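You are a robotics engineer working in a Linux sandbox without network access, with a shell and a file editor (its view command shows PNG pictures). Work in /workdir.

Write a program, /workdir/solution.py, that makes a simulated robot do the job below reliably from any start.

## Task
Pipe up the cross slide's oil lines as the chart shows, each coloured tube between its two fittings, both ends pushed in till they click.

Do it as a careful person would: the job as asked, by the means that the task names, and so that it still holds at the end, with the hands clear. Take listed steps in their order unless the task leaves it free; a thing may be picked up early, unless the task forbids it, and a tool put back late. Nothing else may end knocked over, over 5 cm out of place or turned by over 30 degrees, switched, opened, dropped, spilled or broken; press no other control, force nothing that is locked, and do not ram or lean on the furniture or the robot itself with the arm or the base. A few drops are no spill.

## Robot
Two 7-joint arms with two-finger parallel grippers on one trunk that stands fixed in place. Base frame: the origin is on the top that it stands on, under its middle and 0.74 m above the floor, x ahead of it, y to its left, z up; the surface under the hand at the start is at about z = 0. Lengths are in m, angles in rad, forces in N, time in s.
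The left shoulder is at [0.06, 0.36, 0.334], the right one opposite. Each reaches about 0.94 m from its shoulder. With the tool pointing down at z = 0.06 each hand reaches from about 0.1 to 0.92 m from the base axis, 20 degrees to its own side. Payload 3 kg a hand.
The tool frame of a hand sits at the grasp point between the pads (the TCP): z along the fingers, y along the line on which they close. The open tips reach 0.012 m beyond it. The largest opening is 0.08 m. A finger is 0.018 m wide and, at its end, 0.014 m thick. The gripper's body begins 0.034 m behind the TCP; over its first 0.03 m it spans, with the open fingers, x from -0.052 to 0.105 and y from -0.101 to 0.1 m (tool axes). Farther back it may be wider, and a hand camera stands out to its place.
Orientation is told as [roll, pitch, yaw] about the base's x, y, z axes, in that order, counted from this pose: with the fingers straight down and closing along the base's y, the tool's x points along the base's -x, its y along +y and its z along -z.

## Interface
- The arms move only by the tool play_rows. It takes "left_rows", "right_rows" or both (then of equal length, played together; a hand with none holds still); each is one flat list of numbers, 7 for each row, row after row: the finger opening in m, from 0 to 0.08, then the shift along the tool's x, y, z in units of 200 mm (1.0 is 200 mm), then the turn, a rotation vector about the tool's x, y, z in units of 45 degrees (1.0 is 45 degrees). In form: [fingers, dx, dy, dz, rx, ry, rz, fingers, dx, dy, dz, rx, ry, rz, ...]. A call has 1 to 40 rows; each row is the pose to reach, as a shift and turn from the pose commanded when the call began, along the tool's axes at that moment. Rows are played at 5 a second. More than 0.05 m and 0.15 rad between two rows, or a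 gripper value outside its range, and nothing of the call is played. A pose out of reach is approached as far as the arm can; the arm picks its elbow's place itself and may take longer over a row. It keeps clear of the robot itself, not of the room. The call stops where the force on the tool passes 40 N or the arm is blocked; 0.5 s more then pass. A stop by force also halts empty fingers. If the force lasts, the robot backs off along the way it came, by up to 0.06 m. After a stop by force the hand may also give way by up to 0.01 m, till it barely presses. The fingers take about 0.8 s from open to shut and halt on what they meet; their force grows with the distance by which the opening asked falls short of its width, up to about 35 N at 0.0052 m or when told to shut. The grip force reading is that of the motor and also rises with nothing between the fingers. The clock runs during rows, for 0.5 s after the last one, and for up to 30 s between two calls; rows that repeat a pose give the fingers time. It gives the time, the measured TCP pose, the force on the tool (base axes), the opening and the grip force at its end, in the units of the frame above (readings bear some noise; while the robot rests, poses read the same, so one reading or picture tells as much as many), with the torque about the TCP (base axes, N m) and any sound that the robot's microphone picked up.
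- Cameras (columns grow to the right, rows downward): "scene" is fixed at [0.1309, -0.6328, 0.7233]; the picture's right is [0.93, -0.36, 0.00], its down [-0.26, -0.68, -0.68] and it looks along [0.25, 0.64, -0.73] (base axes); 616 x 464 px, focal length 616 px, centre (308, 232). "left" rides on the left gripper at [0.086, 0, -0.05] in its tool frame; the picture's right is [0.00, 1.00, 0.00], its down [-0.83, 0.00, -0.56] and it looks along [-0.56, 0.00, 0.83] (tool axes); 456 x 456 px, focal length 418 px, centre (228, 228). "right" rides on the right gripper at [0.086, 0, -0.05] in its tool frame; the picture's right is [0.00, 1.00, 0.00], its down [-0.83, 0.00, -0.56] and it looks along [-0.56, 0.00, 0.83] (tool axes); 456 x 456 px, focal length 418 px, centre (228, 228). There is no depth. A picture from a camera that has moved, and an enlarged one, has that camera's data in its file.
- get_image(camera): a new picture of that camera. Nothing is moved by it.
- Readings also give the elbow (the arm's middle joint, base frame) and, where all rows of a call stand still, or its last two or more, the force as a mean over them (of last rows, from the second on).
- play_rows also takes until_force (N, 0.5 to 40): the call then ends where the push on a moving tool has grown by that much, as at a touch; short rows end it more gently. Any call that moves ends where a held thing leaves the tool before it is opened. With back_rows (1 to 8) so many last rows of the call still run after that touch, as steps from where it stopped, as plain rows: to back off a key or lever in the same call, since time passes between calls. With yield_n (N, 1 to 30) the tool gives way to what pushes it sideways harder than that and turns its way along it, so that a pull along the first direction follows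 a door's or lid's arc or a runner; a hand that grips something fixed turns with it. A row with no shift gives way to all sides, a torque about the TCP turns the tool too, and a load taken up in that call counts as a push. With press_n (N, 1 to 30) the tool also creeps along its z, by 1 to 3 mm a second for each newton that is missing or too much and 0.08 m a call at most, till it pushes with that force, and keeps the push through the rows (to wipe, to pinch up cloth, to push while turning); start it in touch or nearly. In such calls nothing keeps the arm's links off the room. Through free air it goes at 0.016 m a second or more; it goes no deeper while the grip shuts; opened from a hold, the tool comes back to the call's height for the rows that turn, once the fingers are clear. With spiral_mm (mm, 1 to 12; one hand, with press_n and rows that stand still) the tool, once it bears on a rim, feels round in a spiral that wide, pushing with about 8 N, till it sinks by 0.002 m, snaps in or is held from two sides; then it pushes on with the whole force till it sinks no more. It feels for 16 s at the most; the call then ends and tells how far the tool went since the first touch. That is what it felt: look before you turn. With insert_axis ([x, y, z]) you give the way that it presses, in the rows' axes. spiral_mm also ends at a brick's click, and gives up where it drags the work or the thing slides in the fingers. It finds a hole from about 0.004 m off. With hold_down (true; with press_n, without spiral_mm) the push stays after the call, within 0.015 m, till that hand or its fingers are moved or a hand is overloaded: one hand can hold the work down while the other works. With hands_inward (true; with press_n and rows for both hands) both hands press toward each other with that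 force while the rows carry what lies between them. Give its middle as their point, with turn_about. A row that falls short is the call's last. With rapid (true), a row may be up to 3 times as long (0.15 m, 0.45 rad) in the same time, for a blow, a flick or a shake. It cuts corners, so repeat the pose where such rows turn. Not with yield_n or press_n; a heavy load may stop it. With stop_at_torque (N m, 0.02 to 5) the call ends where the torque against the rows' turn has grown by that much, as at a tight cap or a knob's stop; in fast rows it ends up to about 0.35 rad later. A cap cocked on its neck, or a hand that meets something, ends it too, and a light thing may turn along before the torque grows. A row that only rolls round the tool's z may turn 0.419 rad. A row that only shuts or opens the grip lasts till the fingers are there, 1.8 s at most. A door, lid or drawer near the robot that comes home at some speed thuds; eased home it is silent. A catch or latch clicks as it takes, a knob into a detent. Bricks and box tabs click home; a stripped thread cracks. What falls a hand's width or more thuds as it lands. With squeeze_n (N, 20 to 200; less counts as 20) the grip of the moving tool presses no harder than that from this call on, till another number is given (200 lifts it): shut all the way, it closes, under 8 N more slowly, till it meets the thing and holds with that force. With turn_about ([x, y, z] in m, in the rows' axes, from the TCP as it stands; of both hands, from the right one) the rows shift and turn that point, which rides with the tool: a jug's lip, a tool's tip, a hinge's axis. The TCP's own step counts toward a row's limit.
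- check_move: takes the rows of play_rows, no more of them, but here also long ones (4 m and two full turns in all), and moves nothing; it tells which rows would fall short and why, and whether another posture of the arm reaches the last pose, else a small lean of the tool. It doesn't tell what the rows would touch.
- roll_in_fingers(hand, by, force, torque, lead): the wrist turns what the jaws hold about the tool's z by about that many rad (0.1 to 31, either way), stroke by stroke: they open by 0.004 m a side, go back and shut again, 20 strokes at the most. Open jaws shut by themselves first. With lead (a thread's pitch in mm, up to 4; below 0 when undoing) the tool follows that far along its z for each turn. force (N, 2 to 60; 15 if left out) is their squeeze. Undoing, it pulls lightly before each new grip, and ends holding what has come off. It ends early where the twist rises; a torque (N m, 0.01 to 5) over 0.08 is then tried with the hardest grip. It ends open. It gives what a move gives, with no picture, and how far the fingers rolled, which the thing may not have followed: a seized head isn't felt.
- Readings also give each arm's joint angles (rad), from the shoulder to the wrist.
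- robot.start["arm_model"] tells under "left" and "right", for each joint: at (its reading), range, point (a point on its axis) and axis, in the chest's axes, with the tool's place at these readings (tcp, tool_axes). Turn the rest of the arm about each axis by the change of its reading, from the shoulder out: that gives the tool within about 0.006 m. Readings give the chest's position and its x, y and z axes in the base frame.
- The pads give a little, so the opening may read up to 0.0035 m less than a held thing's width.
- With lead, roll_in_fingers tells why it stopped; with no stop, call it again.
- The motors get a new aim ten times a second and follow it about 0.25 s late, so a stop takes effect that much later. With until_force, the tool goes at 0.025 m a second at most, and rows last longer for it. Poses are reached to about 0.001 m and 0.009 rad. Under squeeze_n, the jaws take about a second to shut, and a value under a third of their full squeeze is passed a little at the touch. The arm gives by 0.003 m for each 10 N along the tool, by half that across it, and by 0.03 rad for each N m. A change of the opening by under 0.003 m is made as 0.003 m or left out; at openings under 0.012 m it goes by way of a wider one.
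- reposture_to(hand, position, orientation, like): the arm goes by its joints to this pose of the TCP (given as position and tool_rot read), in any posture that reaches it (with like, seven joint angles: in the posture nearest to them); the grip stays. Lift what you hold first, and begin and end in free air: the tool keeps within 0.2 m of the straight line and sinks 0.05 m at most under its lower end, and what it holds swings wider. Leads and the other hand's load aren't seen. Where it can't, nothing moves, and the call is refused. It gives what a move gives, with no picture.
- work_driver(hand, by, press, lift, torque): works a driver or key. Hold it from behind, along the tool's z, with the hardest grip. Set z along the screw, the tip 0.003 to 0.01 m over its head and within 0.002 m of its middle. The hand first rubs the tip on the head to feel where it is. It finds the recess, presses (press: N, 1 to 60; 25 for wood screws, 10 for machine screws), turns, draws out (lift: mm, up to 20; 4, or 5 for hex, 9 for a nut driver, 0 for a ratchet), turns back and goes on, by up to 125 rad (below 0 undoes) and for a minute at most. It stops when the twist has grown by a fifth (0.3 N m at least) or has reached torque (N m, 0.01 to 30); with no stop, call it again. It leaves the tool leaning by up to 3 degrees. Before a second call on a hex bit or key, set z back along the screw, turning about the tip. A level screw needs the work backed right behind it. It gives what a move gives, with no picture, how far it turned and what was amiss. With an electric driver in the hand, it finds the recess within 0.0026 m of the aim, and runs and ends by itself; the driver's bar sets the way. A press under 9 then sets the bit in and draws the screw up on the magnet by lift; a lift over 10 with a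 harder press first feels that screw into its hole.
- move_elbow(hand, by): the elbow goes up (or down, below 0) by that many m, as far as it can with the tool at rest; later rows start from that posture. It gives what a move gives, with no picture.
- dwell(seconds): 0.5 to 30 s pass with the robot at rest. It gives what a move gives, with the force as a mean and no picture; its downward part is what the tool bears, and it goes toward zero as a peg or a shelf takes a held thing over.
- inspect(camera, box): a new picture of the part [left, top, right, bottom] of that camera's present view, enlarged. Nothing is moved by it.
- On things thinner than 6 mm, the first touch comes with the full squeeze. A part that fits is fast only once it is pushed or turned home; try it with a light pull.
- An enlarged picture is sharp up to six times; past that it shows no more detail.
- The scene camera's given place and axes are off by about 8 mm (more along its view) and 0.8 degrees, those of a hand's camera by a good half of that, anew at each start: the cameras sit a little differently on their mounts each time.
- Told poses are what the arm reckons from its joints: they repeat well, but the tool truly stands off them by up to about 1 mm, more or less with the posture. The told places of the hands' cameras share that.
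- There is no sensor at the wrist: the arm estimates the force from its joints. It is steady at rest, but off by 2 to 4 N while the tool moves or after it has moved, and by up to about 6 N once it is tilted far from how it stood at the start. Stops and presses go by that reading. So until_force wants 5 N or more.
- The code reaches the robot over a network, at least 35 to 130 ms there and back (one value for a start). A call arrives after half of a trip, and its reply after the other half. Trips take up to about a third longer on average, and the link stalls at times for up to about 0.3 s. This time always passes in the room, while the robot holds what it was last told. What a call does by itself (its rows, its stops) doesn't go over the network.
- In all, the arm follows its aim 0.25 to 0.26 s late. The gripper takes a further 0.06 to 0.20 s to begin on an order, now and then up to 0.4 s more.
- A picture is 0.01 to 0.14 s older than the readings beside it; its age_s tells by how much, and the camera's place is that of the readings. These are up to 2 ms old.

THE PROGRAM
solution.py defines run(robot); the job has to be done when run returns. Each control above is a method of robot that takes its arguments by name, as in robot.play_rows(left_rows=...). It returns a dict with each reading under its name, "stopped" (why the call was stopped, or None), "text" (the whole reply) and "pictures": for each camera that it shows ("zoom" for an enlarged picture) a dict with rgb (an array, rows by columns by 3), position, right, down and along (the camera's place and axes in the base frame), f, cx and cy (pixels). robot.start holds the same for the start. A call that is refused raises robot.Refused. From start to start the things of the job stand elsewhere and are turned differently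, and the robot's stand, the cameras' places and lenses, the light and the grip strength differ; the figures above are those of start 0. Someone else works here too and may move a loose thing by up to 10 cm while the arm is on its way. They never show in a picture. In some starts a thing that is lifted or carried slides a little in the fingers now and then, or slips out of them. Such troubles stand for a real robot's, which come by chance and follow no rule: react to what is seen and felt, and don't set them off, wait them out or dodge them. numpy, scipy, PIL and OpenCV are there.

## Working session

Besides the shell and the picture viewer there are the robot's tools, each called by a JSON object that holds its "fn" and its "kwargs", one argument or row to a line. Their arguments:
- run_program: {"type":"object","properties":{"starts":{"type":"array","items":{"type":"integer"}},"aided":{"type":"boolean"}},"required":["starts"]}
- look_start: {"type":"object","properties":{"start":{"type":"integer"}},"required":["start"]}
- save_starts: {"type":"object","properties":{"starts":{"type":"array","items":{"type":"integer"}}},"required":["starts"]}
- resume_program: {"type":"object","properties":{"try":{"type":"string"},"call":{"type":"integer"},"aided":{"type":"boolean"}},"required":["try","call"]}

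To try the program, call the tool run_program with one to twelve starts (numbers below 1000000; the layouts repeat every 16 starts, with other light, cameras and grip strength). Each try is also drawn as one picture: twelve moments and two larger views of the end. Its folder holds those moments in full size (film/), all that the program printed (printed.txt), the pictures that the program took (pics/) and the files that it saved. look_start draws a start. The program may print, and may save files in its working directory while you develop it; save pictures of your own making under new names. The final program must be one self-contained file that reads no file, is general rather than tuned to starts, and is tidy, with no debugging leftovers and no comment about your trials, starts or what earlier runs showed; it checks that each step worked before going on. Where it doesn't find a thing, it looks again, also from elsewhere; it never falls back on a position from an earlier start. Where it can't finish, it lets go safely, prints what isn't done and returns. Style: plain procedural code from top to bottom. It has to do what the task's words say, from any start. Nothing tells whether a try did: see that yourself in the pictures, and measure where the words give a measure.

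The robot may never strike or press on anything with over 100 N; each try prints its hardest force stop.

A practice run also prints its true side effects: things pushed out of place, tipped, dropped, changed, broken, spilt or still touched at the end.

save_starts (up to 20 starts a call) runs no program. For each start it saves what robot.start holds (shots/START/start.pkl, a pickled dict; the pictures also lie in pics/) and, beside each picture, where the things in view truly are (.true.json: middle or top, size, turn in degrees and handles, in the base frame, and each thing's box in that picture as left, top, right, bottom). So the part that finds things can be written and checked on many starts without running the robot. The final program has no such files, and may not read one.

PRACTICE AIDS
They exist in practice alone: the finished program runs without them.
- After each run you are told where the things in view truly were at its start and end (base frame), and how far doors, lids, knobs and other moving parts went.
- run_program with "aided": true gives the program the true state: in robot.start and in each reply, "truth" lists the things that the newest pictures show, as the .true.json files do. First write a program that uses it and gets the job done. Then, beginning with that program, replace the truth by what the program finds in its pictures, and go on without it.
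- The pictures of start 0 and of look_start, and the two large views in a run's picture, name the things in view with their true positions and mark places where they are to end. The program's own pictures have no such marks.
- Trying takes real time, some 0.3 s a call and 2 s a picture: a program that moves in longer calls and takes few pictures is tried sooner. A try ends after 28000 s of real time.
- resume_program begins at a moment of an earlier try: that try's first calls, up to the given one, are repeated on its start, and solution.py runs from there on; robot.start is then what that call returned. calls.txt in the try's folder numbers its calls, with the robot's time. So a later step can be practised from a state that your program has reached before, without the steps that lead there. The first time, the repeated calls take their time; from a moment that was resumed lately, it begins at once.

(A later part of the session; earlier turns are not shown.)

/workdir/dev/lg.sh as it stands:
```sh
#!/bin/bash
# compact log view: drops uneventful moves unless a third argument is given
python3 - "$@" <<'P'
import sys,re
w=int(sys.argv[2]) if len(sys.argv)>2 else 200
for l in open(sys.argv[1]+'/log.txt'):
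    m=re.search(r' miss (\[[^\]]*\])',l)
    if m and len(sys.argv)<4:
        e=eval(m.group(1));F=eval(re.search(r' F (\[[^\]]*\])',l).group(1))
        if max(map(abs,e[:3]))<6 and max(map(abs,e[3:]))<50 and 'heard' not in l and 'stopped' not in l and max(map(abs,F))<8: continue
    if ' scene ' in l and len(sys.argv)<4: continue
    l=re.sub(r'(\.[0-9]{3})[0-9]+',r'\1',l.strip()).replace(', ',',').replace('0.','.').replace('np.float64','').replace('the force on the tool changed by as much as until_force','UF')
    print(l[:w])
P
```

```bash
cd /workdir/dev; cat part3.py
```

```text
SURVEY_ASIDES = (-0.42, -0.14, 0.14, 0.42)


def in_field(picture, points):
    """Whether a picture shows these points, clear of the open fingers."""
    column, row = np.moveaxis(project(picture, points), -1, 0)
    aside = np.abs(column - 228)
    return (aside < 228) & (row > 0) & (row < np.where(aside < 130, 456, 345))


def note_clutter(picture, but):
    """Remember where anything lies on the bench but the tube of one colour."""
    grid = level_grid(picture['eye'], 0.24, 0.002, 0.003)
    rgb = colours_at(picture, grid)
    around = cv2.medianBlur(rgb.astype(np.uint8), 11)
    odd = ndimage.binary_opening(np.abs(rgb - around).max(2) > 0.3 * around.mean(2), np.ones((1, 2)))
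    if but:
        odd &= ndimage.maximum_filter(tints(rgb, np.median(rgb, (0, 1)))[but], 9) < 0.4
    cell.clutter = np.r_[cell.clutter[~in_field(picture, cell.clutter)], grid[odd & in_field(picture, grid)]]


def look_down(x, y, yaw=0.0, colour=None):
    """A picture from straight above a place, taken by the nearer hand."""
    hand = cell.busy if cell.busy and abs(y) < 0.2 else HANDS[int(y < 0)]
    cell.opening[hand] = 0.08
    fly(hand, eased(hand, view_pose((max(x, 0.2), y, 0), 0.45, yaw)))
    picture = shoot(hand)
    note_clutter(picture, colour)
    keep('look', pic=small(picture), colour=colour, clutter=cell.clutter)  #DBG
    return picture


def on_bench(picture, colour, score=plug_score):
    finds = finds_in(picture, colour, score, picture['eye'], 0.24, 0.00125, np.radians(np.arange(0, 360, 12)))
    finds = [find for find in finds if in_field(picture, find.point) and in_plain_view(picture, find.point)]
    log('see', colour, score.__name__, [(np.round(p.point[:2], 3).tolist(), round(float(np.degrees(wrap(p.yaw)))), round(p.score, 2), round(p.clutter, 2)) for p in finds[:4]])  #DBG
    return finds


def survey():
    """Where on the bench the best plug of each colour lies."""
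    way = -1 if cell.busy == 'left' else 1
    pictures = [look_down(0.30, cell.rig[1] + way * aside) for aside in SURVEY_ASIDES]
    plugs = sorted((plug for picture in pictures for colour in COLOURS for plug in on_bench(picture, colour)), key=lambda plug: plug.score)
    return {colour: cell.rig[:3] for colour in COLOURS} | {plug.colour: plug.point for plug in plugs}


def enlarged(hand, point, half):
    """A picture of what lies within `half` of a point."""
    pose, axes = cell.pose[hand], axes_of(cell.pose[hand])
    seen = (point - pose[:3]) @ axes - CAMERA_PLACE
    depth = seen @ CAMERA_AHEAD
    size = int(np.clip(418 * half / depth, 38, 228))
    middle = 228 + 418 * np.array([seen[1], seen @ np.cross(CAMERA_AHEAD, [0, 1, 0])]) / depth
    column, row = np.clip(middle, size, 456 - size).astype(int).tolist()
    return shoot(hand, [column - size, row - size, column + size, row + size])


def study(hand, plug):
    """A plug's exact place from right above it, or None if it isn't there."""
    views = [view_pose(plug.point, height) for height in (0.24, 0.30, 0.36)]
    cell.opening[hand] = 0.08
    fly(hand, eased(hand, next((view for view in views if hand_clearance(view) > 0.03), views[-1])))
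    picture = enlarged(hand, plug.point, 0.05)
    yaws = plug.yaw + np.radians(np.arange(-30, 31, 2))
    plugs = finds_in(picture, plug.colour, plug_score, plug.point, 0.045, 0.0005, yaws)
    plugs = [near for near in plugs if np.linalg.norm(near.point - plug.point) < 0.015]
    keep('study', pic=small(picture), plugs=plugs, plug=plug)  #DBG
    log('study', [(p.colour, np.round(p.point[:2], 4).tolist(), round(float(np.degrees(wrap(p.yaw)))), round(p.score, 2), round(p.clutter, 2)) for p in plugs], [(t['centre'], (t['yaw'] + 90)) for t in cell.reply.get('truth', []) if t['name'] == plug.colour + ' tube end'])  #DBG
    return plugs[0] if plugs else None


# ---------------------------------------------------------------- picking up and laying down

# A grasp: how far before the hexagon's middle, the tilt, the turn from the plug's own yaw, and a cost.
# A giving grasp leaves the other hand room to take the plug over; the rest serve to shift it.
Grasp = namedtuple('Grasp', 'forward tilt turn cost')
GIVING_GRASPS = (Grasp(0.0125, 0.0, 0.0, 0.0), Grasp(0.0105, 0.25, 0.0, 0.5))
SHIFTING_GRASPS = tuple(Grasp(-0.002, tilt, flip + skew, 1.4 + 0.5 * tilt + 0.15 * flip + 0.7 * abs(skew))
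                        for tilt, flip, skew in product((0.0, 0.35, 0.7), (0.0, np.pi), (0.0, -0.35, 0.35, -0.7, 0.7)))
PICK_OPENING = 0.026
FRONT_IN_TAKER = np.array([0.0, 0.0, 0.022])
HANGING_LENGTH, HANGING_OFFSET = 0.30, 0.035


def grasp_pose(hand, find, grasp):
    point = find.point + grasp.forward * ahead(find.yaw)
    point[2] = 0.0114 * np.cos(grasp.tilt) + 0.009 * np.sin(grasp.tilt) + (0.002 if find.is_plug else 0.0005)
    return pose_at(point, wrist_yaw(hand, point, find.yaw + grasp.turn), grasp.tilt)


def extra_opening(grasp):
    return 0.02 * abs(np.sin(grasp.turn))


def low_margin(hand, pose, rise=0.02):
    """The margin of reach at a pose and on the way down to it."""
    return min(reach_margin(hand, pose), reach_margin(hand, raised(pose, rise)))


def givers_for(fitting):
    """The hands whose partner can bring a plug to this fitting."""
    return [hand for hand in HANDS if low_margin(OTHER[hand], seating_pose(fitting, 0.0, 0.0), 0.04) > 0]


def choose_grasp(finds, fitting):
    """The cheapest find, hand and grasp for which there is room and reach, or None."""
    options, givers = [], givers_for(fitting)
    for find, hand in product(finds, HANDS):
        failed = [(who, how) for point, who, how in cell.failures if np.linalg.norm(find.point - point) < 0.02]
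        for grasp in GIVING_GRASPS * (find.is_plug and hand in givers) + SHIFTING_GRASPS:
            margin = low_margin(hand, grasp_pose(hand, find, grasp))
            cost = grasp.cost + 2 * find.clutter - 2 * find.score + 50 * max(0.015 - margin, 0) + 0.5 * len(failed)
            if margin > 0 and len(failed) < 3 and (hand, grasp) not in failed:
                options.append((cost + 0.7 * sum(who == hand for who, _ in failed), find, hand, grasp))
    for _, find, hand, grasp in sorted(options, key=lambda option: option[0]):
        pose = grasp_pose(hand, find, grasp)
        if all(hand_clearance(near) > 0.002 + extra_opening(grasp) / 2 for near in (pose, eased(hand, raised(pose, 0.04)))):
            log('grasp', hand, np.round(grasp, 3), pose[:5], 'room', hand_clearance(pose), 'reach', low_margin(hand, pose))  #DBG
            return find, hand, grasp
    return None


def holding(hand, grasp=None):
    """Whether the fingers are shut on a plug; with a shifting grasp, on any part of a tube."""
    return 0.001 < width(hand) < 0.025 if grasp in SHIFTING_GRASPS else 0.010 < width(hand) < 0.0145


def let_go(hand):
    set_fingers(hand, PICK_OPENING)
    here = cell.pose[hand]
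    move(hand, raised(here, 0.025), speed=0.1)
    travel(hand, eased(hand, raised(here, 0.14)), speed=0.15)


def pick(hand, find, grasp):
    """Take a find and lift it; give the place of the hexagon's front in the hand, or None."""
    if find.is_plug:
        find = study(hand, find)
        if find is None:
            return None
    else:
        fly(hand, eased(hand, view_pose(find.point, 0.36)))
    here, pose = cell.pose[hand], grasp_pose(hand, find, grasp)
    near, over = (eased(hand, raised(pose, by)) for by in (0.04, 0.11))
    height = max(here[2], over[2]) + 0.07 * (hand_clearance(near) < 0.06)
    turning = [pose_at((*here[:2], height), here[3]), pose_at((*over[:2], height), pose[3])]
    way = way_through(hand, [*turning, over, near]) + [raised(pose, 0.018)]
    cell.opening[hand] = PICK_OPENING + extra_opening(grasp)
    if not reachable(hand, way + [pose]):
        return None
    if move(hand, *way, speed=0.15):
        move(hand, pose, speed=0.03, until_force=9)
    if np.linalg.norm(cell.pose[hand][:3] - pose[:3]) < 0.005:
        set_fingers(hand, 0.0)
        front = (find.point + 0.011 * ahead(find.yaw) - cell.pose[hand][:3]) @ axes_of(cell.pose[hand])
        if holding(hand, grasp):
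            move(hand, raised(pose, 0.018), near, over, speed=0.12)
            if holding(hand, grasp):
                return front
    let_go(hand)
    return None


def laying_pose(hand, spot, grasp):
    """The pose that lays a plug on a spot; with no grasp, the plug stands on end in the fingers."""
    if grasp is None:
        return pose_at(spot.point + (0, 0, 0.008), wrist_yaw(hand, spot.point, spot.yaw + np.pi), -0.45, FRONT_IN_TAKER)
    aligned = grasp._replace(tilt=0.0, turn=np.pi * round(grasp.turn / np.pi))
    return raised(grasp_pose(hand, spot, aligned), 0.002 + 0.022 * np.sin(grasp.tilt))


def hanging_pose(hand, spot, fitting):
    """The pose from which the far end of a hanging tube touches down just beyond a spot."""
    point = spot.point + 0.06 * ahead(spot.yaw) + (0, 0, HANGING_LENGTH)
    middle = wrist_middle(hand, point)
    yaw = 0.0 if fitting == 'OUT' else np.clip(np.clip(wrap(spot.yaw), -1.0, 1.0), middle - 2.4, middle + 2.4)
    return pose_at(point - HANGING_OFFSET * ahead(yaw), yaw, lean_at(fitting))


def free_spot(origin, distances, turns, fitting, carrier, carrying, spare):
    """A clear place round `origin` at which a plug is easy to pick up for this fitting.

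    The carrier must reach the pose `carrying(spot)`; `spare` is how much room the place should have.
    """
    clutter, options = cKDTree(cell.clutter), []
    for way, distance, turn in product(np.radians(np.arange(-180, 180, 8)), distances, turns):
        spot = SimpleNamespace(point=np.r_[origin[:2], AXIS_HEIGHT] + distance * ahead(way), yaw=way + turn, is_plug=True)
        lane = spot.point + np.arange(-0.06, spare + 0.011, 0.02)[:, None] * ahead(spot.yaw)
        room = min(clearance(lane), 0.50 - np.abs(lane[:, 1] - cell.rig[1]).max(), lane[:, 0].min() - 0.06, spare)
        reach, giver = max((low_margin(hand, grasp_pose(hand, spot, GIVING_GRASPS[0])), hand) for hand in givers_for(fitting))
        merit = min(clutter.query(lane)[0].min(), 0.05) + room + 5 * min(room, 0) + min(reach, spare) + 3 * min(reach, 0.005)
        merit += 5 * min(low_margin(carrier, carrying(spot)), 0.005) - 0.1 * abs(distance - distances[0]) - 0.015 * abs(turn)
        spot.why = np.round([reach, low_margin(carrier, carrying(spot)), clutter.query(lane)[0].min(), room, distance, turn], 3).tolist()  #DBG
        options.append((merit, grasp_pose(giver, spot, GIVING_GRASPS[0]), spot))
    options = sorted(options, key=lambda option: -option[0])[:40]
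    spot = max(options, key=lambda option: option[0] + 2 * min(hand_clearance(option[1]), 0.03))[2]
    log('spot', spot.point[:2], round(float(np.degrees(wrap(spot.yaw)))), spot.why)  #DBG
    return spot


def put_down(hand, grasp, origin, distances, fitting):
    """Lay what the hand holds on a free spot round `origin`; give that place."""
    spot = free_spot(origin, distances, (0.0, -0.6, 0.6), fitting, hand, lambda spot: laying_pose(hand, spot, grasp), 0.03)
    here, pose = cell.pose[hand], laying_pose(hand, spot, grasp)
    while hand_clearance(pose) < 0.005:
        pose = raised(pose, 0.005)
    upright = [pose_at((*end[:2], max(here[2], 0.16)), end[3]) for end in (here, pose)]
    if travel(hand, *upright, eased(hand, raised(pose, 0.04)), speed=0.15) and move(hand, raised(pose, 0.015), speed=0.08):
        move(hand, pose, speed=0.03, until_force=7)
    let_go(hand)
    snap('put')  #DBG
    return spot.point


def lay_out(hand, fitting):
    """With the tube hanging from an upright plug, trail its far end onto the bench; give that place and the hand's yaw."""
    top = fitting_top(fitting)
    spot = free_spot(top, (0.25,), (0.0,), cell.partner[fitting], hand, lambda spot: hanging_pose(hand, spot, fitting), 0.07)
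    start = hanging_pose(hand, spot, fitting)
    travel(hand, eased(hand, raised(start, 0.1)), eased(hand, raised(start, 0.03)), speed=0.15)
    snap('hang')  #DBG
    touched = start - np.r_[0.06 * ahead(spot.yaw), 0, 0, 0]
    travel(hand, start, raised(touched, -0.05), eased(hand, seating_pose(fitting, start[3], 0.09)), speed=0.1)
    snap('laid')  #DBG
    return spot.point, start[3]


# ---------------------------------------------------------------- from hand to hand
# A plug that was picked off the bench lies across the fingers. The other hand takes it from behind,
# with its fingers crosswise to the first one's, so that the two grips line it up in both directions.

GIVING_TILT, TAKING_ROLL = np.radians(-47), np.radians(50)


def hand_over(giver, front, place, lean):
    """Pass the plug to the other hand, which leans so on it; tell whether that hand holds it."""
    taker, side = OTHER[giver], SIDE[giver]

    def giving(back=0.0):
        return pose_at(place, -side * np.pi / 2, GIVING_TILT, front + (-0.4 * back, 0, back))

    def taking(aside=0.0, back=0.0):
        return pose_at(place, 0.0, lean, FRONT_IN_TAKER + (aside, 0, back), side * TAKING_ROLL)

    here, level = cell.pose[giver], place[2] + 0.03
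    lifted = pose_at((*here[:2], max(level - 0.06, here[2])), here[3])
    if not (travel(giver, lifted, pose_at((*place[:2], level), giving()[3]), giving(), speed=0.2) and holding(giver)):
        return False
    cell.opening[taker] = 0.04
    near = travel(taker, raised(taking(0.05, 0.16), 0.05), taking(0.05, 0.06)) and move(taker, taking(0.05), taking(), speed=0.07)
    keep('fromQ', pic=small(shoot(taker, [108, 170, 348, 410])))  #DBG
    if near:
        set_fingers(taker, 0.0)
    if not (near and 0.010 < width(taker) < 0.016):
        set_fingers(taker, 0.04)
        move(taker, taking(0.05), taking(0.05, 0.10), speed=0.1)
        park(taker)
        return False
    set_fingers(giver, PICK_OPENING)
    move(giver, giving(0.08), speed=0.12)
    park(giver)
    cell.busy = taker
    return holding(taker)


# ---------------------------------------------------------------- pushing in

TIP_IN_TAKER = 0.010
OILER_LEAN = np.radians(-20)


def fitting_top(name):
    return placed(FITTINGS[name], cell.rig)


def lean_at(fitting):
    return OILER_LEAN if fitting == 'OUT' else 0.0


def seating_pose(fitting, yaw, height):
    """The pose that holds a plug upright with its tip so high over a fitting."""
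    return pose_at(fitting_top(fitting) + (0, 0, height + TIP_IN_TAKER), yaw, lean_at(fitting), FRONT_IN_TAKER)


def press(hand, fitting, yaw):
    """From just over a fitting, push the held plug in; tell whether it clicked."""
    move(hand, seating_pose(fitting, yaw, -0.004), speed=0.012, until_force=6)
    heard = cell.reply['text']
    touch = (cell.pose[hand] - seating_pose(fitting, yaw, 0))[2]  #DBG
    down = axes_of(cell.pose[hand]).T @ (0, 0, -1)
    note(cell.robot.play_rows(**{hand + '_rows': [0.0] * 35}, press_n=22, spiral_mm=4, insert_axis=down.tolist()))
    cell.calls += 1  #DBG
    log('PRESS', fitting, round(touch * 1000, 1), [l.replace('tool went since the first touch', '')[:60] for l in cell.reply['text'].split('\n') if not l.startswith(('left_', 'right_', 'chest', 't:', 'truth')) and 'allow' not in l and 'it sank and' not in l], np.round((cell.pose[hand] - seating_pose(fitting, yaw, -0.01))[:3] * 1000, 1), width(hand))  #DBG
    return 'heard: snap' in heard + cell.reply['text']


def sweep(hand, fitting, yaw, radius):
    """Circle outward with the plug's tip, to shove aside a tube that lies across the fitting."""
    middle = seating_pose(fitting, yaw, 0.002)
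    circle = []
    for angle in np.arange(0, 4 * np.pi, np.pi / 6):
        pose = middle + np.r_[radius * min(angle / (2 * np.pi), 1) * ahead(angle), 0, 0, 0]
        while hand_clearance(pose, fitting) < 0.002 and np.linalg.norm(pose - middle) > 0.002:
            pose = middle + 0.8 * (pose - middle)
        circle.append(pose)
    move(hand, middle, *circle, raised(middle, 0.004), speed=0.05)


def push_in(hand, fitting, yaw):
    """Bring the held plug to a fitting and seat it; tell whether it clicked."""
    over = eased(hand, seating_pose(fitting, yaw, 0.10))
    if not (travel(hand, over, speed=0.15) and move(hand, seating_pose(fitting, yaw, 0.04), seating_pose(fitting, yaw, 0.007), speed=0.08)):
        return False
    for radius in (0.0, 0.018, 0.028):
        if radius:
            sweep(hand, fitting, yaw, radius)
        if not holding(hand):
            break
        keep('hover', pic=small(shoot(hand, [128, 240, 328, 440])), pose=cell.pose[hand], fitting=fitting)  #DBG
        if press(hand, fitting, yaw):
            let_go(hand)
            snap('seated')  #DBG
            return True
        keep('failed', pic=small(shoot(hand, [128, 240, 328, 440])), pose=cell.pose[hand], fitting=fitting)  #DBG
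        move(hand, raised(cell.pose[hand], seating_pose(fitting, yaw, 0.006)[2] - cell.pose[hand][2]), speed=0.04)
    move(hand, raised(cell.pose[hand], 0.03), over, speed=0.1)
    return False


def pull_out(fitting):
    """Take a seated plug out again and lift the tube clear; give the hand that holds it, or None."""
    seat = cell.seated[fitting]
    hand, yaw = seat.hand, seat.yaw
    cell.opening[hand] = PICK_OPENING
    if fly(hand, eased(hand, seating_pose(fitting, yaw, 0.10))) and move(hand, seating_pose(fitting, yaw, 0.03), speed=0.08):
        move(hand, seating_pose(fitting, yaw, -TIP_IN_TAKER), speed=0.03, until_force=15)
        set_fingers(hand, 0.0)
    if not 0.010 < width(hand) < 0.018:
        let_go(hand)
        return None
    move(hand, seating_pose(fitting, yaw, 0.03), speed=0.04)
    travel(hand, eased(hand, seating_pose(fitting, yaw, 0.38)), speed=0.1)
    del cell.seated[fitting]
    return hand


def plug_share(picture, fitting, colour):
    """How much the place of a seated plug's hexagon shows this colour."""
    top = fitting_top(fitting)
    across = np.cross(top - picture['eye'], (0, 0, 1))
    aside, up = np.meshgrid(np.linspace(-0.004, 0.004, 9), np.linspace(0.002, 0.016, 15))
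    points = top + aside[..., None] * across / np.linalg.norm(across) + up[..., None] * (0, 0, 1)
    return np.clip(tints(colours_at(picture, points), np.median(picture['rgb'], (0, 1)))[colour], 0, 1).mean()


def check_seats():
    """Look at the fittings from three sides, and forget the plugs that are no longer in them."""
    hand, pictures = cell.busy or 'right', []
    cell.opening[hand] = 0.08
    for yaw, tilt in ((-0.6, -0.1), (0.0, 0.1), (0.6, -0.1)):
        fly(hand, eased(hand, view_pose(placed((0.07, 0, 0.05), cell.rig), 0.33, yaw, tilt)))
        pictures.append(shoot(hand))
    keep('check', pics=[small(p) for p in pictures], seated={n: s.colour for n, s in cell.seated.items()}, rig=cell.rig, truth=cell.reply.get('truth'))  #DBG
    log('CHECK', {n: [round(float(plug_share(p, n, s.colour)), 2) for p in pictures] for n, s in cell.seated.items()})  #DBG
    for fitting, seat in list(cell.seated.items()):
        if np.mean([plug_share(picture, fitting, seat.colour) for picture in pictures]) < 0.12:
            del cell.seated[fitting]
    cell.popped = False


# ---------------------------------------------------------------- the job

def find_grasp(colour, fitting, anchor):
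    """A way to take a loose plug, or else the tube: first where it should be, then from all round."""
    place, around = cell.places[colour], (fitting_top(anchor)[1] + np.array([-0.2, 0, 0.2]) if anchor else cell.rig[1] + SURVEY_ASIDES)
    views = [(x, y, yaw) for x, yaw in ((0.28, 0.0), (0.42, 0.5)) for y in sorted(around, key=lambda y: abs(y - place[1]))]
    for x, y, yaw in [(*place[:2], 0.0), *views[:3 if anchor else None]]:
        picture = look_down(x, y, yaw, colour)
        plugs = [plug for plug in on_bench(picture, colour) if not anchor or np.linalg.norm(plug.point - fitting_top(anchor)) < 0.36]
        choice = choose_grasp(plugs[:1 if anchor else 2], fitting)
        if not choice and not anchor:
            stretches = [find for find in on_bench(picture, colour, tube_score) if abs(find.point[1] - cell.rig[1]) < 0.55]
            choice = choose_grasp([find for find in stretches if find.score > 0.5][:20], fitting)
        if choice:
            return choice
    return None


def passing_place(anchor):
    """Where to change hands: high enough for a free tube to hang, or just behind the end that is seated."""
    if anchor is None:
        return np.array([cell.rig[0] - 0.03, 0.0, 0.48])
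    x, y, z = fitting_top(anchor)
    y = np.clip(y, -0.08, 0.22)
    return np.array([max(x + 0.05, 0.37 + 0.4 * max(y - 0.1, 0)), y, z + 0.18])


def insert(hand, colour, fitting, anchor):
    """Seat the plug that a hand holds upright; lay it down again if it won't go in."""
    yaw = 0.0
    if anchor is None:
        cell.places[colour], yaw = lay_out(hand, fitting)
    if holding(hand) and push_in(hand, fitting, yaw):
        cell.seated[fitting] = SimpleNamespace(colour=colour, hand=hand, yaw=yaw)
    elif width(hand) > 0.001:
        cell.places[colour] = put_down(hand, None, fitting_top(anchor or fitting), (0.22, 0.18, 0.25), fitting)
    else:
        let_go(hand)


def fit_end(colour, fitting, anchor):
    """One try at bringing a loose end of a tube into a fitting; `anchor` holds its other end, if any does."""
    choice = find_grasp(colour, fitting, anchor)
    if choice is None:
        cell.failures.clear()
        hand = anchor and pull_out(anchor)
        if hand:
            insert(hand, colour, anchor, None)
        return
    find, giver, grasp = choice
    cell.places[colour] = find.point
    front = pick(giver, find, grasp)
    if front is None:
        cell.failures.append((find.point, giver, grasp))
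    elif grasp in SHIFTING_GRASPS:
        distances = (0.22, 0.18, 0.25) if find.is_plug else (0.28, 0.22, 0.34)
        cell.places[colour] = put_down(giver, grasp, fitting_top(anchor) if anchor else find.point, distances, fitting)
    elif hand_over(giver, front, passing_place(anchor), lean_at(fitting)):
        insert(OTHER[giver], colour, fitting, anchor)
    else:
        hand, origin = cell.busy, fitting_top(anchor) if anchor else passing_place(None)
        if width(hand) > 0.001:
            cell.places[colour] = put_down(hand, grasp if hand == giver else None, origin, (0.22, 0.18, 0.25), fitting)
        else:
            cell.places[colour] = origin
            let_go(hand)


def connect(colour, ends):
    """Seat both ends of a tube, the one at the oiler or else the one at the manifold first."""
    for _ in range(12):
        empty = [name for name in ends if name not in cell.seated]
        if not empty:
            break
        cell.colour = colour; log('=====', colour, empty[0])  #DBG
        fit_end(colour, empty[0], next((name for name in ends if name in cell.seated), None))
        print(colour[0] + empty[0] + '-+'[empty[0] in cell.seated] + str(round(cell.reply['t'])) + 'pop' * cell.popped, end=' ')  #DBG
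        if cell.popped:
            check_seats()
        if cell.reply['t'] > LIMIT: return  #DBG
```

```bash
cd /workdir/dev; cat chart.py; cat ed.py v2.py v3.py ld.py; ls ../runs | tail -30
```

```text
# ---------------------------------------------------------------- the chart
# Each row names a source, shows a bar in the tube's colour and names the fitting that it goes to.
# Places on the chart are counted in lengths of a bar, from the right end of a bar.

SOURCES = ('OUT', '1', '2', '3', '4', '5')
TARGETS = ('IN', 'WAY', 'GIB', 'NUT', 'STOP', 'SCREW')
ROW_PITCH = 0.282


def bars_in(picture):
    """The pixels at the left and right ends of the chart's vivid bars, from the top down."""
    maps = tints(picture['rgb'], np.median(picture['rgb'][130:330, 130:330], (0, 1)))
    bars = []
    for colour in ('red', 'yellow', 'green', 'orange'):
        solid = ndimage.binary_opening(maps[colour] > 0.4, np.ones((3, 15)))
        for outline in cv2.findContours(solid.astype(np.uint8), cv2.RETR_EXTERNAL, cv2.CHAIN_APPROX_NONE)[0]:
            box = cv2.minAreaRect(outline)
            if max(box[1]) > max(70, 9 * min(box[1])) and cv2.contourArea(outline) > 0.6 * np.prod(box[1]):
                corners = cv2.boxPoints(box)
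                bars.append(corners[np.argsort(-corners[:, 0])].reshape(2, 2, 2).mean(1))
    return np.array(sorted(bars, key=lambda bar: -bar[0, 1]))


def glyphs(ink):
    """A word cut to its outline and brought to one size, and how wide it was for its height."""
    rows, columns = np.nonzero(ink > 0.5)
    word = ink[rows.min():rows.max() + 1, columns.min():columns.max() + 1].astype(np.float32)
    shape = cv2.GaussianBlur(cv2.resize(word, (60, 20), interpolation=cv2.INTER_AREA), (0, 0), 1.3)
    return (shape - shape.mean()) / np.linalg.norm(shape - shape.mean()), word.shape[1] / word.shape[0]


def likeness(ink, word):
    if (ink > 0.5).sum() < 30:
        return 0.0
    printed = cv2.putText(np.zeros((90, 400), np.uint8), word, (10, 70), cv2.FONT_HERSHEY_SIMPLEX, 2, 1, 7)
    (seen, seen_width), (known, known_width) = glyphs(ink), glyphs(printed)
    return (seen * known).sum() - 0.5 * abs(np.log(seen_width / known_width))


def lines_in(picture, bars):
    """What the chart in this picture says: the two fittings of each colour; None if it is unclear."""
    pitch = ROW_PITCH * np.linalg.norm(bars[:, 0] - bars[:, 1], axis=1).mean()
    numbers = np.r_[0, np.cumsum(np.round(np.linalg.norm(np.diff(bars.mean(1), axis=0), axis=1) / pitch))]
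    if numbers[-1] > 5 or len(set(numbers)) < len(numbers):
        return None
    places = np.array([(end, number * ROW_PITCH) for number in numbers for end in (-1.0, 0.0)])
    to_pixels = cv2.findHomography(places, bars.reshape(-1, 2))[0]

    def patch(row, left, right, top, bottom):
        grid = np.stack(np.meshgrid(np.arange(left, right, 0.005), row * ROW_PITCH + np.arange(top, bottom, 0.005)), -1)
        pixels = cv2.perspectiveTransform(grid, to_pixels).astype(np.float32)
        return cv2.remap(picture['rgb'], pixels, None, cv2.INTER_LINEAR, borderMode=cv2.BORDER_REPLICATE)

    def bar_tints(row):
        maps = tints(patch(row, -0.9, -0.1, -0.015, 0.015), np.median(patch(row, -1.09, -1.03, -0.15, 0.03), (0, 1)))
        return [np.clip(np.median(maps[colour]), 0, 1) for colour in COLOURS]

    def word_ink(row):
        light = patch(row, 0.05, 1.04, -0.195, 0.045).mean(2)
        return ramp(light / np.percentile(light, 75), 0.8, 0.4)

    tables = {first: np.array([bar_tints(first + row) for row in range(6)]) for first in range(int(numbers[-1]) - 5, 1)}
    first = max(tables, key=lambda first: tables[first][linear_sum_assignment(-tables[first])].sum())
    colours = linear_sum_assignment(-tables[first])[1]
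    matches = np.array([[likeness(word_ink(first + row), word) for word in TARGETS] for row in range(6)])
    rows, words = linear_sum_assignment(-matches)
    cell.chart_debug = (np.round(tables[first][rows, colours], 2), np.round(matches, 2), [word_ink(first + row) for row in range(6)])  #DBG
    if matches[rows, words].min() < 0.2:
        return None
    return {COLOURS[colour]: (source, TARGETS[word]) for colour, source, word in zip(colours, SOURCES, words)}


def read_chart():
    """Bring the chart to the middle of a picture and read it; None if that fails from every place."""
    for distance, aside in ((0.42, -0.06), (0.46, -0.16), (0.46, 0.06), (0.50, -0.06)):
        for _ in range(3):
            hand = cell.busy or 'right'
            fly(hand, eased(hand, view_pose(placed((0.30, aside, 0.13), cell.rig), distance, 0.0, -0.3)))
            picture = shoot(hand)
            bars = bars_in(picture)
            keep('chart', pic=small(picture))  #DBG
            if len(bars) != 4:
                break
            off_middle = bars[:, 1, 0].mean() - 220
            if abs(off_middle) < 40:
                lines = lines_in(picture, bars)
                if lines:
                    return lines
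                break
            aside += off_middle * distance / picture['f']
    return None
def sub(f,*pairs):
    s=open(f).read()
    for a,b in zip(pairs[::2],pairs[1::2]):
        if isinstance(a,tuple):
            i=s.index(a[0]);j=s.index(a[1],i+1) if a[1] else len(s);s=s[:i]+b+s[j:]
        else:
            assert s.count(a)==1,(s.count(a),a);s=s.replace(a,b)
    open(f,'w').write(s)
import sys
from ld import *
ims=[]
for r in sys.argv[1].split(','):
  L=load('/workdir/runs/'+r)
  for i,e in enumerate(L):
    if e['tag'] in ('hover','failed') and e.get('fitting')==sys.argv[2]:
        im=cv2.resize(e['pic']['rgb'][::-1,::-1],(260,260),interpolation=cv2.INTER_AREA).copy();cv2.putText(im,f"{r[9:]} {e['tag']} {e['call']}",(2,12),0,.42,(0,255,255));ims.append(im)
save(tile(ims,6))
import sys
from ld import *
ims=[]
for spec in sys.argv[3:]:
  r,calls=spec.split(':');lo,hi=map(int,calls.split('-'))
  for e in load('/workdir/runs/'+r):
    if 'pic' in e and lo<=e['call']<=hi and e['tag']!='look':
        s=int(sys.argv[2]);im=cv2.resize(e['pic']['rgb'][::-1,::-1],(s,s),interpolation=cv2.INTER_AREA).copy();cv2.putText(im,f"{r[9:]} {e['tag']} {e['call']}",(2,12),0,.42,(0,255,255));ims.append(im)
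save(tile(ims,int(sys.argv[1])))
import pickle,glob,sys,numpy as np,cv2
sys.path.insert(0,'/workdir/dev')
def load(d):
    out=[]
    with open(d+'/data.pkl','rb') as f:
        while True:
            try: out.append(pickle.load(f))
            except EOFError: return out
def fl(p): return dict(p,rgb=p['rgb'].astype(np.float32))
def save(im,f='/workdir/dev/m.png'): cv2.imwrite(f,np.clip(im,0,255).astype(np.uint8)[...,::-1])
def tile(ims,cols):
    h=max(i.shape[0] for i in ims);w=max(i.shape[1] for i in ims)
    W=np.zeros((h*((len(ims)+cols-1)//cols),w*min(cols,len(ims)),3),np.uint8)
    for k,i in enumerate(ims): W[h*(k//cols):h*(k//cols)+i.shape[0],w*(k%cols):w*(k%cols)+i.shape[1]]=np.clip(i,0,255)
    return W
013_start8
013_start9
014_start16
014_start24
015_start8
016_start1
017_start1
018_start1
018_start2
018_start4
018_start8
019_start0
019_start1
019_start2
019_start4
019_start7
019_start8
020_start1
021_start0
021_start10
021_start11
021_start12
021_start13
021_start14
021_start15
021_start2
021_start3
021_start5
021_start6
021_start9
```

```bash
cd /workdir/runs; ls 021_start13; for s in 0 2 3 5 6 9 10 11 12 13 14 15; do echo "== $s: $(cat 021_start$s/printed.txt | tr '\n' ' ' | cut -c1-900)"; done; grep -h "passed its limit" 021_start*/log.txt | cut -c1-330
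```

```text
calls.txt
data.pkl
film
film.png
log.txt
pics
printed.txt
solution.py
== 0: chart True y1-116 y1-154 y1+215 yWAY-228 yWAY+293 b5-309 b5-325 b5-346 b5-361 b5-383 b5-399 b5-405 b5-410 b5-448 b5-473 b5-496 b5-532 rOUT+599 rIN+664 o4-682 o4-694 o4-700 o4-711 o4-723 o4-728 o4-762 o4-802 o4-814 o4-951 o4-959 o4+1023 g2+1100 gGIB+1158 w3+1224 wNUT+1280 DONE 9 
== 2: chart True y1-116 y1-133 y1-145 y1-157 y1-187 y1+255 yWAY+313 b5+372 bSCREW+428 rOUT-451 rOUT-474 rOUT-500 rOUT-527 rOUT+598 rIN-651pop rIN-714pop rIN-754 rIN+814 o4+880 oSTOP+935 w3-974 w3+1041 wNUT+1096 g2+1166 gGIB+1224 DONE 12 
== 3: chart True b5+139 bSCREW+193 rOUT-219 rOUT-242 rOUT-265 rOUT-292 rOUT-325 rOUT+399 rIN+458 y1-500 y1+570 yWAY-589 yWAY-603 yWAY-627 yWAY-679pop yWAY+739 o4+804 oSTOP-816 oSTOP+883 g2-925 g2+992 gGIB+1044 w3+1106 wNUT+1160 DONE 11 
== 5: chart True b5+138 bSCREW+190 y1+257 yWAY+310 rOUT+383 rIN+436 g2-470 g2+534 gGIB+588 o4+658 oSTOP+709 w3+770 wNUT-784 wNUT+843 DONE 12 
== 6: chart True rOUT+142 rIN+202 y1-324 y1+386 yWAY+442 b5+521 bSCREW-533 bSCREW+596 o4-613 o4-628 o4-639 o4-670 o4+731 oSTOP-743 oSTOP+803 g2-845 g2+914 gGIB+971 w3+1035 wNUT+1085 DONE 12 
== 9: chart True o4-121 o4+197 oSTOP+257 y1+318 yWAY-331 yWAY+398 b5+480 bSCREW-492 bSCREW-528 bSCREW-544 bSCREW+605 rOUT-646 rOUT+712 rIN-789pop rIN-836 rIN-869 rIN-981pop rOUT-1045 rOUT-1101 rOUT-1155 rOUT-1211 rOUT-1266 rOUT-1320 w3+1395 wNUT-1502 DONE 7 
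== 10: chart True y1+137 yWAY+195 b5+262 bSCREW+316 rOUT+396 rIN+454 w3-490 w3+559 wNUT+610 o4+677 oSTOP+732 g2+798 gGIB+898 DONE 12 
== 11: chart True y1-109 y1-120 y1+190 yWAY+283 o4+346 oSTOP-358 oSTOP+416 b5+483 bSCREW+535 rOUT+604 rIN+658 w3-695 w3+759 wNUT+820 g2+887 gGIB+976 DONE 12 
== 12: chart True y1-108 y1+169 yWAY+225 b5+284 bSCREW+355 o4+421 oSTOP-433 oSTOP+494 rOUT+552 rIN-591 rIN-623 rIN+680 w3-723 w3+792 wNUT+848 g2-883 g2+954 gGIB+1014 DONE 12 
== 13: chart True b5+143 bSCREW+214 y1-248 y1-260 y1-319 y1+383 yWAY+439 rOUT+512 rIN-548 rIN+614 o4-649 o4+732 oSTOP+784 g2+858 gGIB+912 w3+976 wNUT-989 wNUT+1049 DONE 12 
== 14: chart True b5+139 bSCREW+190 o4+249 oSTOP-265 oSTOP+324 y1-360 y1+427 yWAY+489 rOUT+548 rIN-575 rIN+638 g2-685 g2+760 gGIB+815 w3+874 wNUT-886 wNUT+948 DONE 12 
== 15: chart True b5+138 bSCREW+214 o4-249 o4+310 oSTOP+368 y1+436 yWAY+516 rOUT-575 rOUT-586 rOUT+666 rIN+719 g2-739 g2+803 gGIB-852pop gGIB-878 gGIB-929pop gGIB-969 gGIB+1024 w3+1087 wNUT+1157 DONE 12 
[60 138] left to [0.1272, 0.0894, 0.0143, -0.6283, 0.35] miss [0, -1, 1, -1, -4, -2] q [0.55, 0.32, 0.6, 2.86, -0.03, 0.31, 0.55] F [-2.1, -1.6, 1.3] w 0.0262 stopped in row 6 (left hand): the force on the tool passed its limit at 40 N (the readings ['stops so far: 1, the hardest at 40 N']
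[225 468] right to [0.2268, -0.2026, 0.0153, 0.2793, 0.25] miss [0, 0, 11, 1, 0, 4] q [0.8, 0.15, 0.05, 3.02, 0.61, 0.22, -0.04] F [-1.2, -0.7, 0.6] w 0.026 stopped in row 4 (right hand): the force on the tool passed its limit at 40 N (the reading ['stops so far: 1, the hardest at 40 N']
[308 665] left to [0.7821, 0.4893, 0.0554, -2.7227, 0.0] miss [-78, -24, 100, 750, 7, 49] q [-0.11, 0.5, -0.06, 1.85, 0.07, 0.74, -2.19] F [0.2, -1.6, 1.7] w 0.0022 stopped in row 19 (left hand): the force on the tool passed its limit at 41 N (the reading ['stops so far: 1, the hardest at 41 N']
```

View /workdir/start0/pics/000_scene.png

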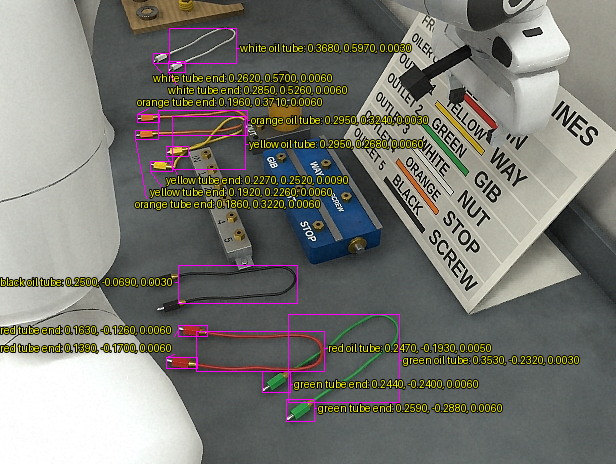

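```bash
cd /workdir/runs; ../dev/lg.sh 021_start0 210 | awk -F'[][ ]' '$3>=85 && $3<540' | head -150
```

```text
[41 92] study [('yellow',[.192,.226],-32,.74,.14)] [([.227,.252,.009],-2.0),([.192,.226,.006],-32.0)]
[45 100] right fingers .0 .012 35.0 [.9,-.7,3.9]
[46 102] spot [.175,.047] 118 [.043,.081,.038,.03,.18,.6]
[50 113] right fingers .026 .026 .2 [-.8,-3.0,1.6]
[53 116] ===== yellow 1
[55 121] see yellow plug_score [([.034,.18],-12,.45,.02),([.158,.243],-120,.44,.15),([.173,.058],-72,.43,.3)]
[55 121] see yellow tube_score [([.076,.155],132,.99,.08),([.121,.206],36,.99,.02),([.104,.117],120,.99,.02),([.086,.186],24,.98,.06)]
[55 121] grasp left [-.002,.35,3.142,2.046] [.127,.089,.014,-.628,.35] room .002 reach .059
[60 138] left to [.127,.089,.014,-.628,.35] miss [0,-1,1,-1,-4,-2] q [.55,.32,.6,2.86,-.03,.31,.55] F [-2.1,-1.6,1.3] w .026 stopped in row 6 (left hand): the force on the tool passed its limit at 40 N (the rea
[61 140] left fingers .0 .001 34.9 [-2.3,-1.4,1.5]
[62 142] spot [.225,-.109] 116 [.041,.051,.006,.03,.22,.0]
[66 150] left fingers .026 .025 .1 [-1.2,1.4,-.2]
[69 154] ===== yellow 1
[71 157] see yellow plug_score [([.256,-.154],-168,.59,.23),([.169,.064],-60,.47,.06)]
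[71 157] grasp left [.012,.0,.0,.0] [.162,.074,.013,-1.047,.0] room .015 reach .028
[73 161] study [('yellow',[.168,.062],-66,.72,.12)] [([.168,.062,.006],113.0),([.254,-.155,.007],14.0)]
[77 170] left fingers .0 .012 35.0 [-1.1,1.9,1.0]
[83 186] right fingers .0 .011 34.6 [-.8,-.3,1.3]
[84 187] left fingers .026 .026 .0 [-.8,-.6,-.8]
[86 193] spot [.176,-.070] 68 [.025,.064,.003,.045,.25,.0]
[94 207] right to [.269,.160,.062,1.0,.0] miss [-1,-1,3,5,4,0] q [.57,.6,.59,2.13,-.6,.58,.59] F [-2.3,-3.3,1.9] w .011 stopped in row 7 (right hand): the force on the tool changed by as much as was asked; the 
[95 211] PRESS 1 -.9 ['the right : [-.000,-.000,-.008]','heard: snap','stops so far: 1,the hardest at 40 N'] [-.7,-.6,-.0] .011
[96 212] right fingers .026 .026 .0 [.1,-.7,1.4]
[99 215] ===== yellow WAY
[101 219] see yellow plug_score [([.215,-.112],144,.56,.19)]
[101 219] grasp left [.012,.0,.0,.0] [.225,-.119,.013,-3.769,.0] room .016 reach .041
[104 228] study [('yellow',[.215,-.111],138,.78,.21)] [([.269,.16,.044],147.0),([.215,-.112,.007],-43.0)]
[105 228] UNREACHABLE 19 left hand would fall short: row 11,12,13,14,15,16,17,18,19 (row 11: the arm would meet the robot's body; short by .001 m and 1.134 rad; another posture of the arm reaches the last pose)
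[105 228] ===== yellow WAY
[107 230] see yellow plug_score [([.217,-.112],144,.58,.17)]
[107 230] grasp right [.012,.0,.0,.0] [.227,-.119,.013,2.513,.0] room .016 reach .019
[110 240] study [('yellow',[.215,-.111],138,.79,.21)] [([.269,.16,.044],147.0),([.215,-.112,.007],-43.0)]
[114 250] right fingers .0 .011 34.2 [.3,.9,2.2]
[120 264] left fingers .0 .012 35.0 [-2.3,-5.5,6.5]
[121 267] right fingers .026 .025 .0 [1.0,-1.2,.5]
[124 278] right repostured [-.24,-.13,-.19,2.06,-.26,1.75,-.4] [.400,-.580,.380,-.001,.595,-.002] None
[128 285] left to [.444,.087,.076,.0,.0] miss [0,0,5,-2,2,0] q [.08,.32,.48,2.48,-.38,.41,.88] F [-.9,-.6,1.9] w .012 stopped in row 7 (left hand): the force on the tool changed by as much as was asked; the c [
[129 289] PRESS WAY .8 ['the left : [-.000,-.000,-.007]','heard: snap','stops so far: 1,the hardest at 40 N'] [-.3,-.7,3.3] .012
[130 290] left fingers .026 .025 .0 [.1,.3,-.4]
[133 293] ===== black 5
[135 296] see black plug_score [([.148,-.024],0,.83,.34),([.151,-.052],0,.61,.31),([.295,.132],12,.38,.95),([.275,-.268],-84,.33,1.04)]
[135 296] grasp left [-.002,.35,.0,1.575] [.150,-.024,.015,-.0,.35] room .006 reach .052
[137 299] study [('black',[.147,-.024],0,.69,.36)] []
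[140 305] left to [.149,-.024,.015,.0,.35] miss [1,0,11,-1,2,-2] q [.5,.46,.68,2.62,.14,.3,1.01] F [-3.0,1.3,.4] w .025 stopped in row 4 (left hand): the force on the tool changed by as much as was asked; the c
[141 306] left fingers .026 .025 .0 [-2.6,1.3,.0]
[143 309] ===== black 5
[145 312] see black plug_score [([.148,-.025],0,.73,.34),([.151,-.051],0,.57,.3),([.296,.118],0,.39,.93)]
[145 312] grasp left [-.002,.35,.0,1.575] [.153,-.050,.015,.0,.35] room .018 reach .051
[147 315] study [('black',[.150,-.050],-8,.69,.36)] []
[150 320] left to [.152,-.051,.015,-.139,.35] miss [0,-1,9,1,1,1] q [.56,.5,.63,2.51,.02,.4,1.0] F [-1.6,-.4,1.1] w .025 stopped in row 4 (left hand): the force on the tool changed by as much as was asked; the 
[151 321] left fingers .026 .025 .0 [-1.5,-.6,.9]
[153 325] ===== black 5
[155 327] see black plug_score [([.148,-.024],0,.81,.35),([.151,-.05],0,.59,.3),([.297,.12],0,.37,.93)]
[155 327] grasp right [-.002,.35,.0,1.575] [.150,-.024,.015,.0,.35] room .006 reach .055
[158 336] study [('black',[.146,-.024],-2,.74,.36)] []
[161 342] right to [.148,-.024,.015,-.034,.35] miss [1,0,11,-2,-1,3] q [.48,.37,.69,2.75,.39,.25,.81] F [.0,-.2,3.8] w .026 stopped in row 4 (right hand): the force on the tool changed by as much as was asked; 
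[162 343] right fingers .026 .026 .0 [.1,-.1,3.1]
[164 346] ===== black 5
[166 348] see black plug_score [([.146,-.025],0,.75,.5),([.15,-.051],0,.59,.47),([.295,.117],0,.4,1.06)]
[166 348] grasp right [-.002,.35,.0,1.575] [.152,-.051,.015,.0,.35] room .017 reach .058
[168 351] study [('black',[.150,-.051],-8,.74,.39)] []
[171 357] right to [.152,-.051,.015,-.139,.35] miss [0,0,10,4,-1,0] q [.45,.34,.73,2.82,.61,.2,.69] F [-.9,-.7,2.8] w .026 stopped in row 5 (right hand): the force on the tool changed by as much as was asked; t
[172 358] right fingers .026 .026 .1 [-.9,-.7,2.4]
[174 361] ===== black 5
[176 364] see black plug_score [([.147,-.025],0,.75,.51),([.15,-.052],0,.61,.51),([.294,.122],12,.38,1.08)]
[176 364] grasp left [-.002,.7,.0,1.75] [.148,-.024,.016,.0,.7] room .012 reach .052
[179 373] study [('black',[.147,-.024],-2,.68,.34)] []
[182 379] left to [.149,-.024,.016,-.034,.7] miss [1,0,10,-1,-4,-2] q [.46,.53,.63,2.48,.48,.66,.6] F [-3.3,-.5,.7] w .025 stopped in row 5 (left hand): the force on the tool changed by as much as was asked; th
[183 380] left fingers .026 .026 .1 [-3.3,-.8,.0]
[185 383] ===== black 5
[187 386] see black plug_score [([.148,-.024],0,.75,.32),([.151,-.051],0,.6,.28),([.296,.117],0,.36,.89)]
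[187 386] grasp left [-.002,.7,.0,1.75] [.153,-.051,.016,.0,.7] room .013 reach .051
[189 388] study [('black',[.150,-.051],-6,.68,.34)] []
[192 394] left to [.152,-.051,.016,-.104,.7] miss [1,0,10,0,-4,0] q [.5,.59,.62,2.37,.37,.72,.66] F [-2.8,.3,-1.2] w .025 stopped in row 5 (left hand): the force on the tool changed by as much as was asked; the
[193 396] left fingers .026 .025 .1 [-2.7,.5,-1.4]
[195 399] ===== black 5
[197 401] see black plug_score [([.147,-.024],0,.81,.31),([.151,-.051],0,.67,.3),([.291,.136],24,.36,.85),([.296,.12],0,.35,.96)]
[197 401] see black tube_score [([.249,-.082],156,1.0,.04),([.251,-.084],156,1.0,.04),([.257,-.086],156,1.0,.03),([.257,-.047],168,1.0,.39)]
[197 401] grasp left [-.002,.0,.0,1.4] [.255,-.085,.011,-3.560,.0] room .012 reach .087
[199 405] UNREACHABLE 20 left hand would fall short: row 11,12,13,14,15,16,17,18,19,20 (row 11: the arm would meet the robot's body; short by .001 m and 1.379 rad; another posture of the arm reaches the last po
[199 405] ===== black 5
[201 406] see black plug_score [([.148,-.023],0,.8,.32),([.151,-.051],0,.69,.29),([.293,.12],0,.44,.98)]
[201 406] see black tube_score [([.242,-.08],156,1.0,.1),([.244,-.081],156,1.0,.09),([.258,-.047],168,1.0,.42),([.259,-.047],168,1.0,.42)]
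[201 406] grasp left [-.002,.0,.0,1.4] [.210,-.032,.011,-3.560,.0] room .008 reach .108
[203 410] UNREACHABLE 20 left hand would fall short: row 11,12,13,14,15,16,17,18,19,20 (row 11: the arm would meet the robot's body; short by .001 m and 1.309 rad; another posture of the arm reaches the last po
[203 410] ===== black 5
[205 411] see black plug_score [([.147,-.024],0,.71,.33),([.152,-.052],0,.57,.28),([.296,.119],0,.39,.91)]
[205 411] see black tube_score [([.152,-.046],0,1.0,.5),([.153,-.046],0,1.0,.51),([.246,-.081],156,1.0,.04),([.247,-.082],156,1.0,.04)]
[205 411] grasp right [-.002,.0,.0,1.4] [.262,-.088,.011,2.722,.0] room .013 reach .062
[211 433] right fingers .0 .002 35.5 [-.5,-1.0,.1]
[212 435] spot [.491,-.342] 132 [.115,.118,.069,.027,.34,.0]
[216 444] right fingers .026 .025 .1 [-.7,-1.0,2.0]
[219 448] ===== black 5
[221 453] see black plug_score [([.405,-.26],-60,.46,.72),([.424,-.24],-84,.45,.71),([.424,-.27],84,.34,.66)]
[221 453] grasp left [.012,.0,.0,.0] [.399,-.249,.013,-1.047,.0] room .009 reach .080
[224 461] study [('black',[.405,-.259],-60,.66,.53)] []
[227 469] left to [.399,-.249,.013,-1.047,.0] miss [1,0,11,0,-7,3] q [.75,.93,.37,1.54,-.44,.75,.26] F [-.8,1.3,-.1] w .025 stopped in row 5 (left hand): the force on the tool changed by as much as was asked; t
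[228 470] left fingers .026 .025 .4 [-.5,.6,-.6]
[230 473] ===== black 5
[233 481] see black plug_score [([.407,-.267],-48,.65,.39),([.429,-.244],-84,.41,.4),([.444,-.077],120,.34,.94)]
[233 481] grasp right [.012,.0,.0,.0] [.398,-.257,.013,-.837,.0] room .016 reach .073
[235 484] study [('black',[.406,-.265],-52,.74,.34)] []
[238 491] right to [.398,-.256,.013,-.907,.0] miss [1,0,11,0,2,0] q [.28,.3,.01,2.81,-.02,.04,1.22] F [-.6,.0,.3] w .026 stopped in row 4 (right hand): the force on the tool changed by as much as was asked; the
[239 492] right fingers .026 .026 .0 [-.6,-.6,-1.2]
[241 496] ===== black 5
[243 499] see black plug_score [([.407,-.268],-48,.62,.4),([.428,-.246],-84,.55,.44),([.443,-.08],108,.34,.96)]
[243 499] grasp left [-.002,.0,-.35,1.645] [.428,-.248,.013,-1.816,.0] room .018 reach .067
[246 507] study [('black',[.429,-.246],-88,.68,.37)] []
[250 518] left fingers .0 .012 35.4 [-3.3,.1,4.3]
[251 520] spot [.269,-.161] -28 [.035,.039,.115,.03,.18,.0]
[255 529] left fingers .026 .026 .1 [-1.2,-1.5,2.2]
```

```bash
cd /workdir/runs; for s in 0 2 3 5 6; do echo == $s; grep -n "stops so far" 021_start$s/log.txt | awk '{print}' | python3 -c "
import sys,re
prev=None
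for l in sys.stdin:
    m=re.search(r'stops so far: (\d+), the hardest at (\d+)',l)
    if m and m.groups()!=prev:
        prev=m.groups(); print(l[:330].strip())
"; done; head -5 021_start0/calls.txt | cut -c1-200
```

```text
== 0
75:[60 138] left to [0.1272, 0.0894, 0.0143, -0.6283, 0.35] miss [0, -1, 1, -1, -4, -2] q [0.55, 0.32, 0.6, 2.86, -0.03, 0.31, 0.55] F [-2.1, -1.6, 1.3] w 0.0262 stopped in row 6 (left hand): the force on the tool passed its limit at 40 N (the readings ['stops so far: 1, the hardest at 40 N']
414:[367 749] right to [0.335, 0.2889, 0.1219, 0.0, 0.0] miss [0, -1, 0, -3, -5, 5] q [0.96, 0.74, 0.26, 1.56, -0.23, 0.86, 1.3] F [-0.6, 0.1, -0.8] w 0.0026  ['stops so far: 2, the hardest at 40 N']
483:[435 934] PRESS 4 -3.5 ['the left : [-0.0072, 0.0072, -0.0039]', 'stops so far: 3, the hardest at 40 N', 'stopped in row 5 (left hand): the force on the tool passed i'] [-7.2, 7.7, -10.4] 0.0112
== 2
244:[225 468] right to [0.2268, -0.2026, 0.0153, 0.2793, 0.25] miss [0, 0, 11, 1, 0, 4] q [0.8, 0.15, 0.05, 3.02, 0.61, 0.22, -0.04] F [-1.2, -0.7, 0.6] w 0.026 stopped in row 4 (right hand): the force on the tool passed its limit at 40 N (the reading ['stops so far: 1, the hardest at 40 N']
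== 3
332:[310 653] left to [0.32, 0.1105, 0.096, -1.0, 0.0] miss [-1, 0, 0, 2, 3, 5] q [-0.2, 0.02, 0.95, 2.85, -0.09, 0.28, -0.17] F [0.1, 1.4, -0.7] w 0.0125  ['heard: pop', 'stops so far: 1, the hardest at 62 N']
== 5
415:[409 838] PRESS NUT -1.8 ['the left : [-0.0007, -0.0006, -0.0083]', 'heard: snap', 'stops so far: 1, the hardest at 40 N', 'stopped in row 5 (left hand): the force on the tool passed i'] [-0.6, -1.2, -0.5] 0.0112
== 6
319:[308 665] left to [0.7821, 0.4893, 0.0554, -2.7227, 0.0] miss [-78, -24, 100, 750, 7, 49] q [-0.11, 0.5, -0.06, 1.85, 0.07, 0.74, -2.19] F [0.2, -1.6, 1.7] w 0.0022 stopped in row 19 (left hand): the force on the tool passed its limit at 41 N (the reading ['stops so far: 1, the hardest at 41 N']
325:[313 674] left to [0.6376, 0.458, 0.3602, 0.0, 0.5985] miss [10, 0, -10, -335, -100, 4] q [0.11, 0.46, -0.26, 1.37, -0.12, 1.77, -0.48] F [0.4, -2.2, 1.4] w 0.0795 stopped in row 16 (left hand): the arm was blocked (hand on something outside); the comman ['the left wrist leant on something, up to 47 N', 'hardest press of bas
1 2.4 s play_rows
2 6.2 s play_rows
3 8.0 s play_rows
4 10.0 s play_rows
5 13.3 s play_rows
```

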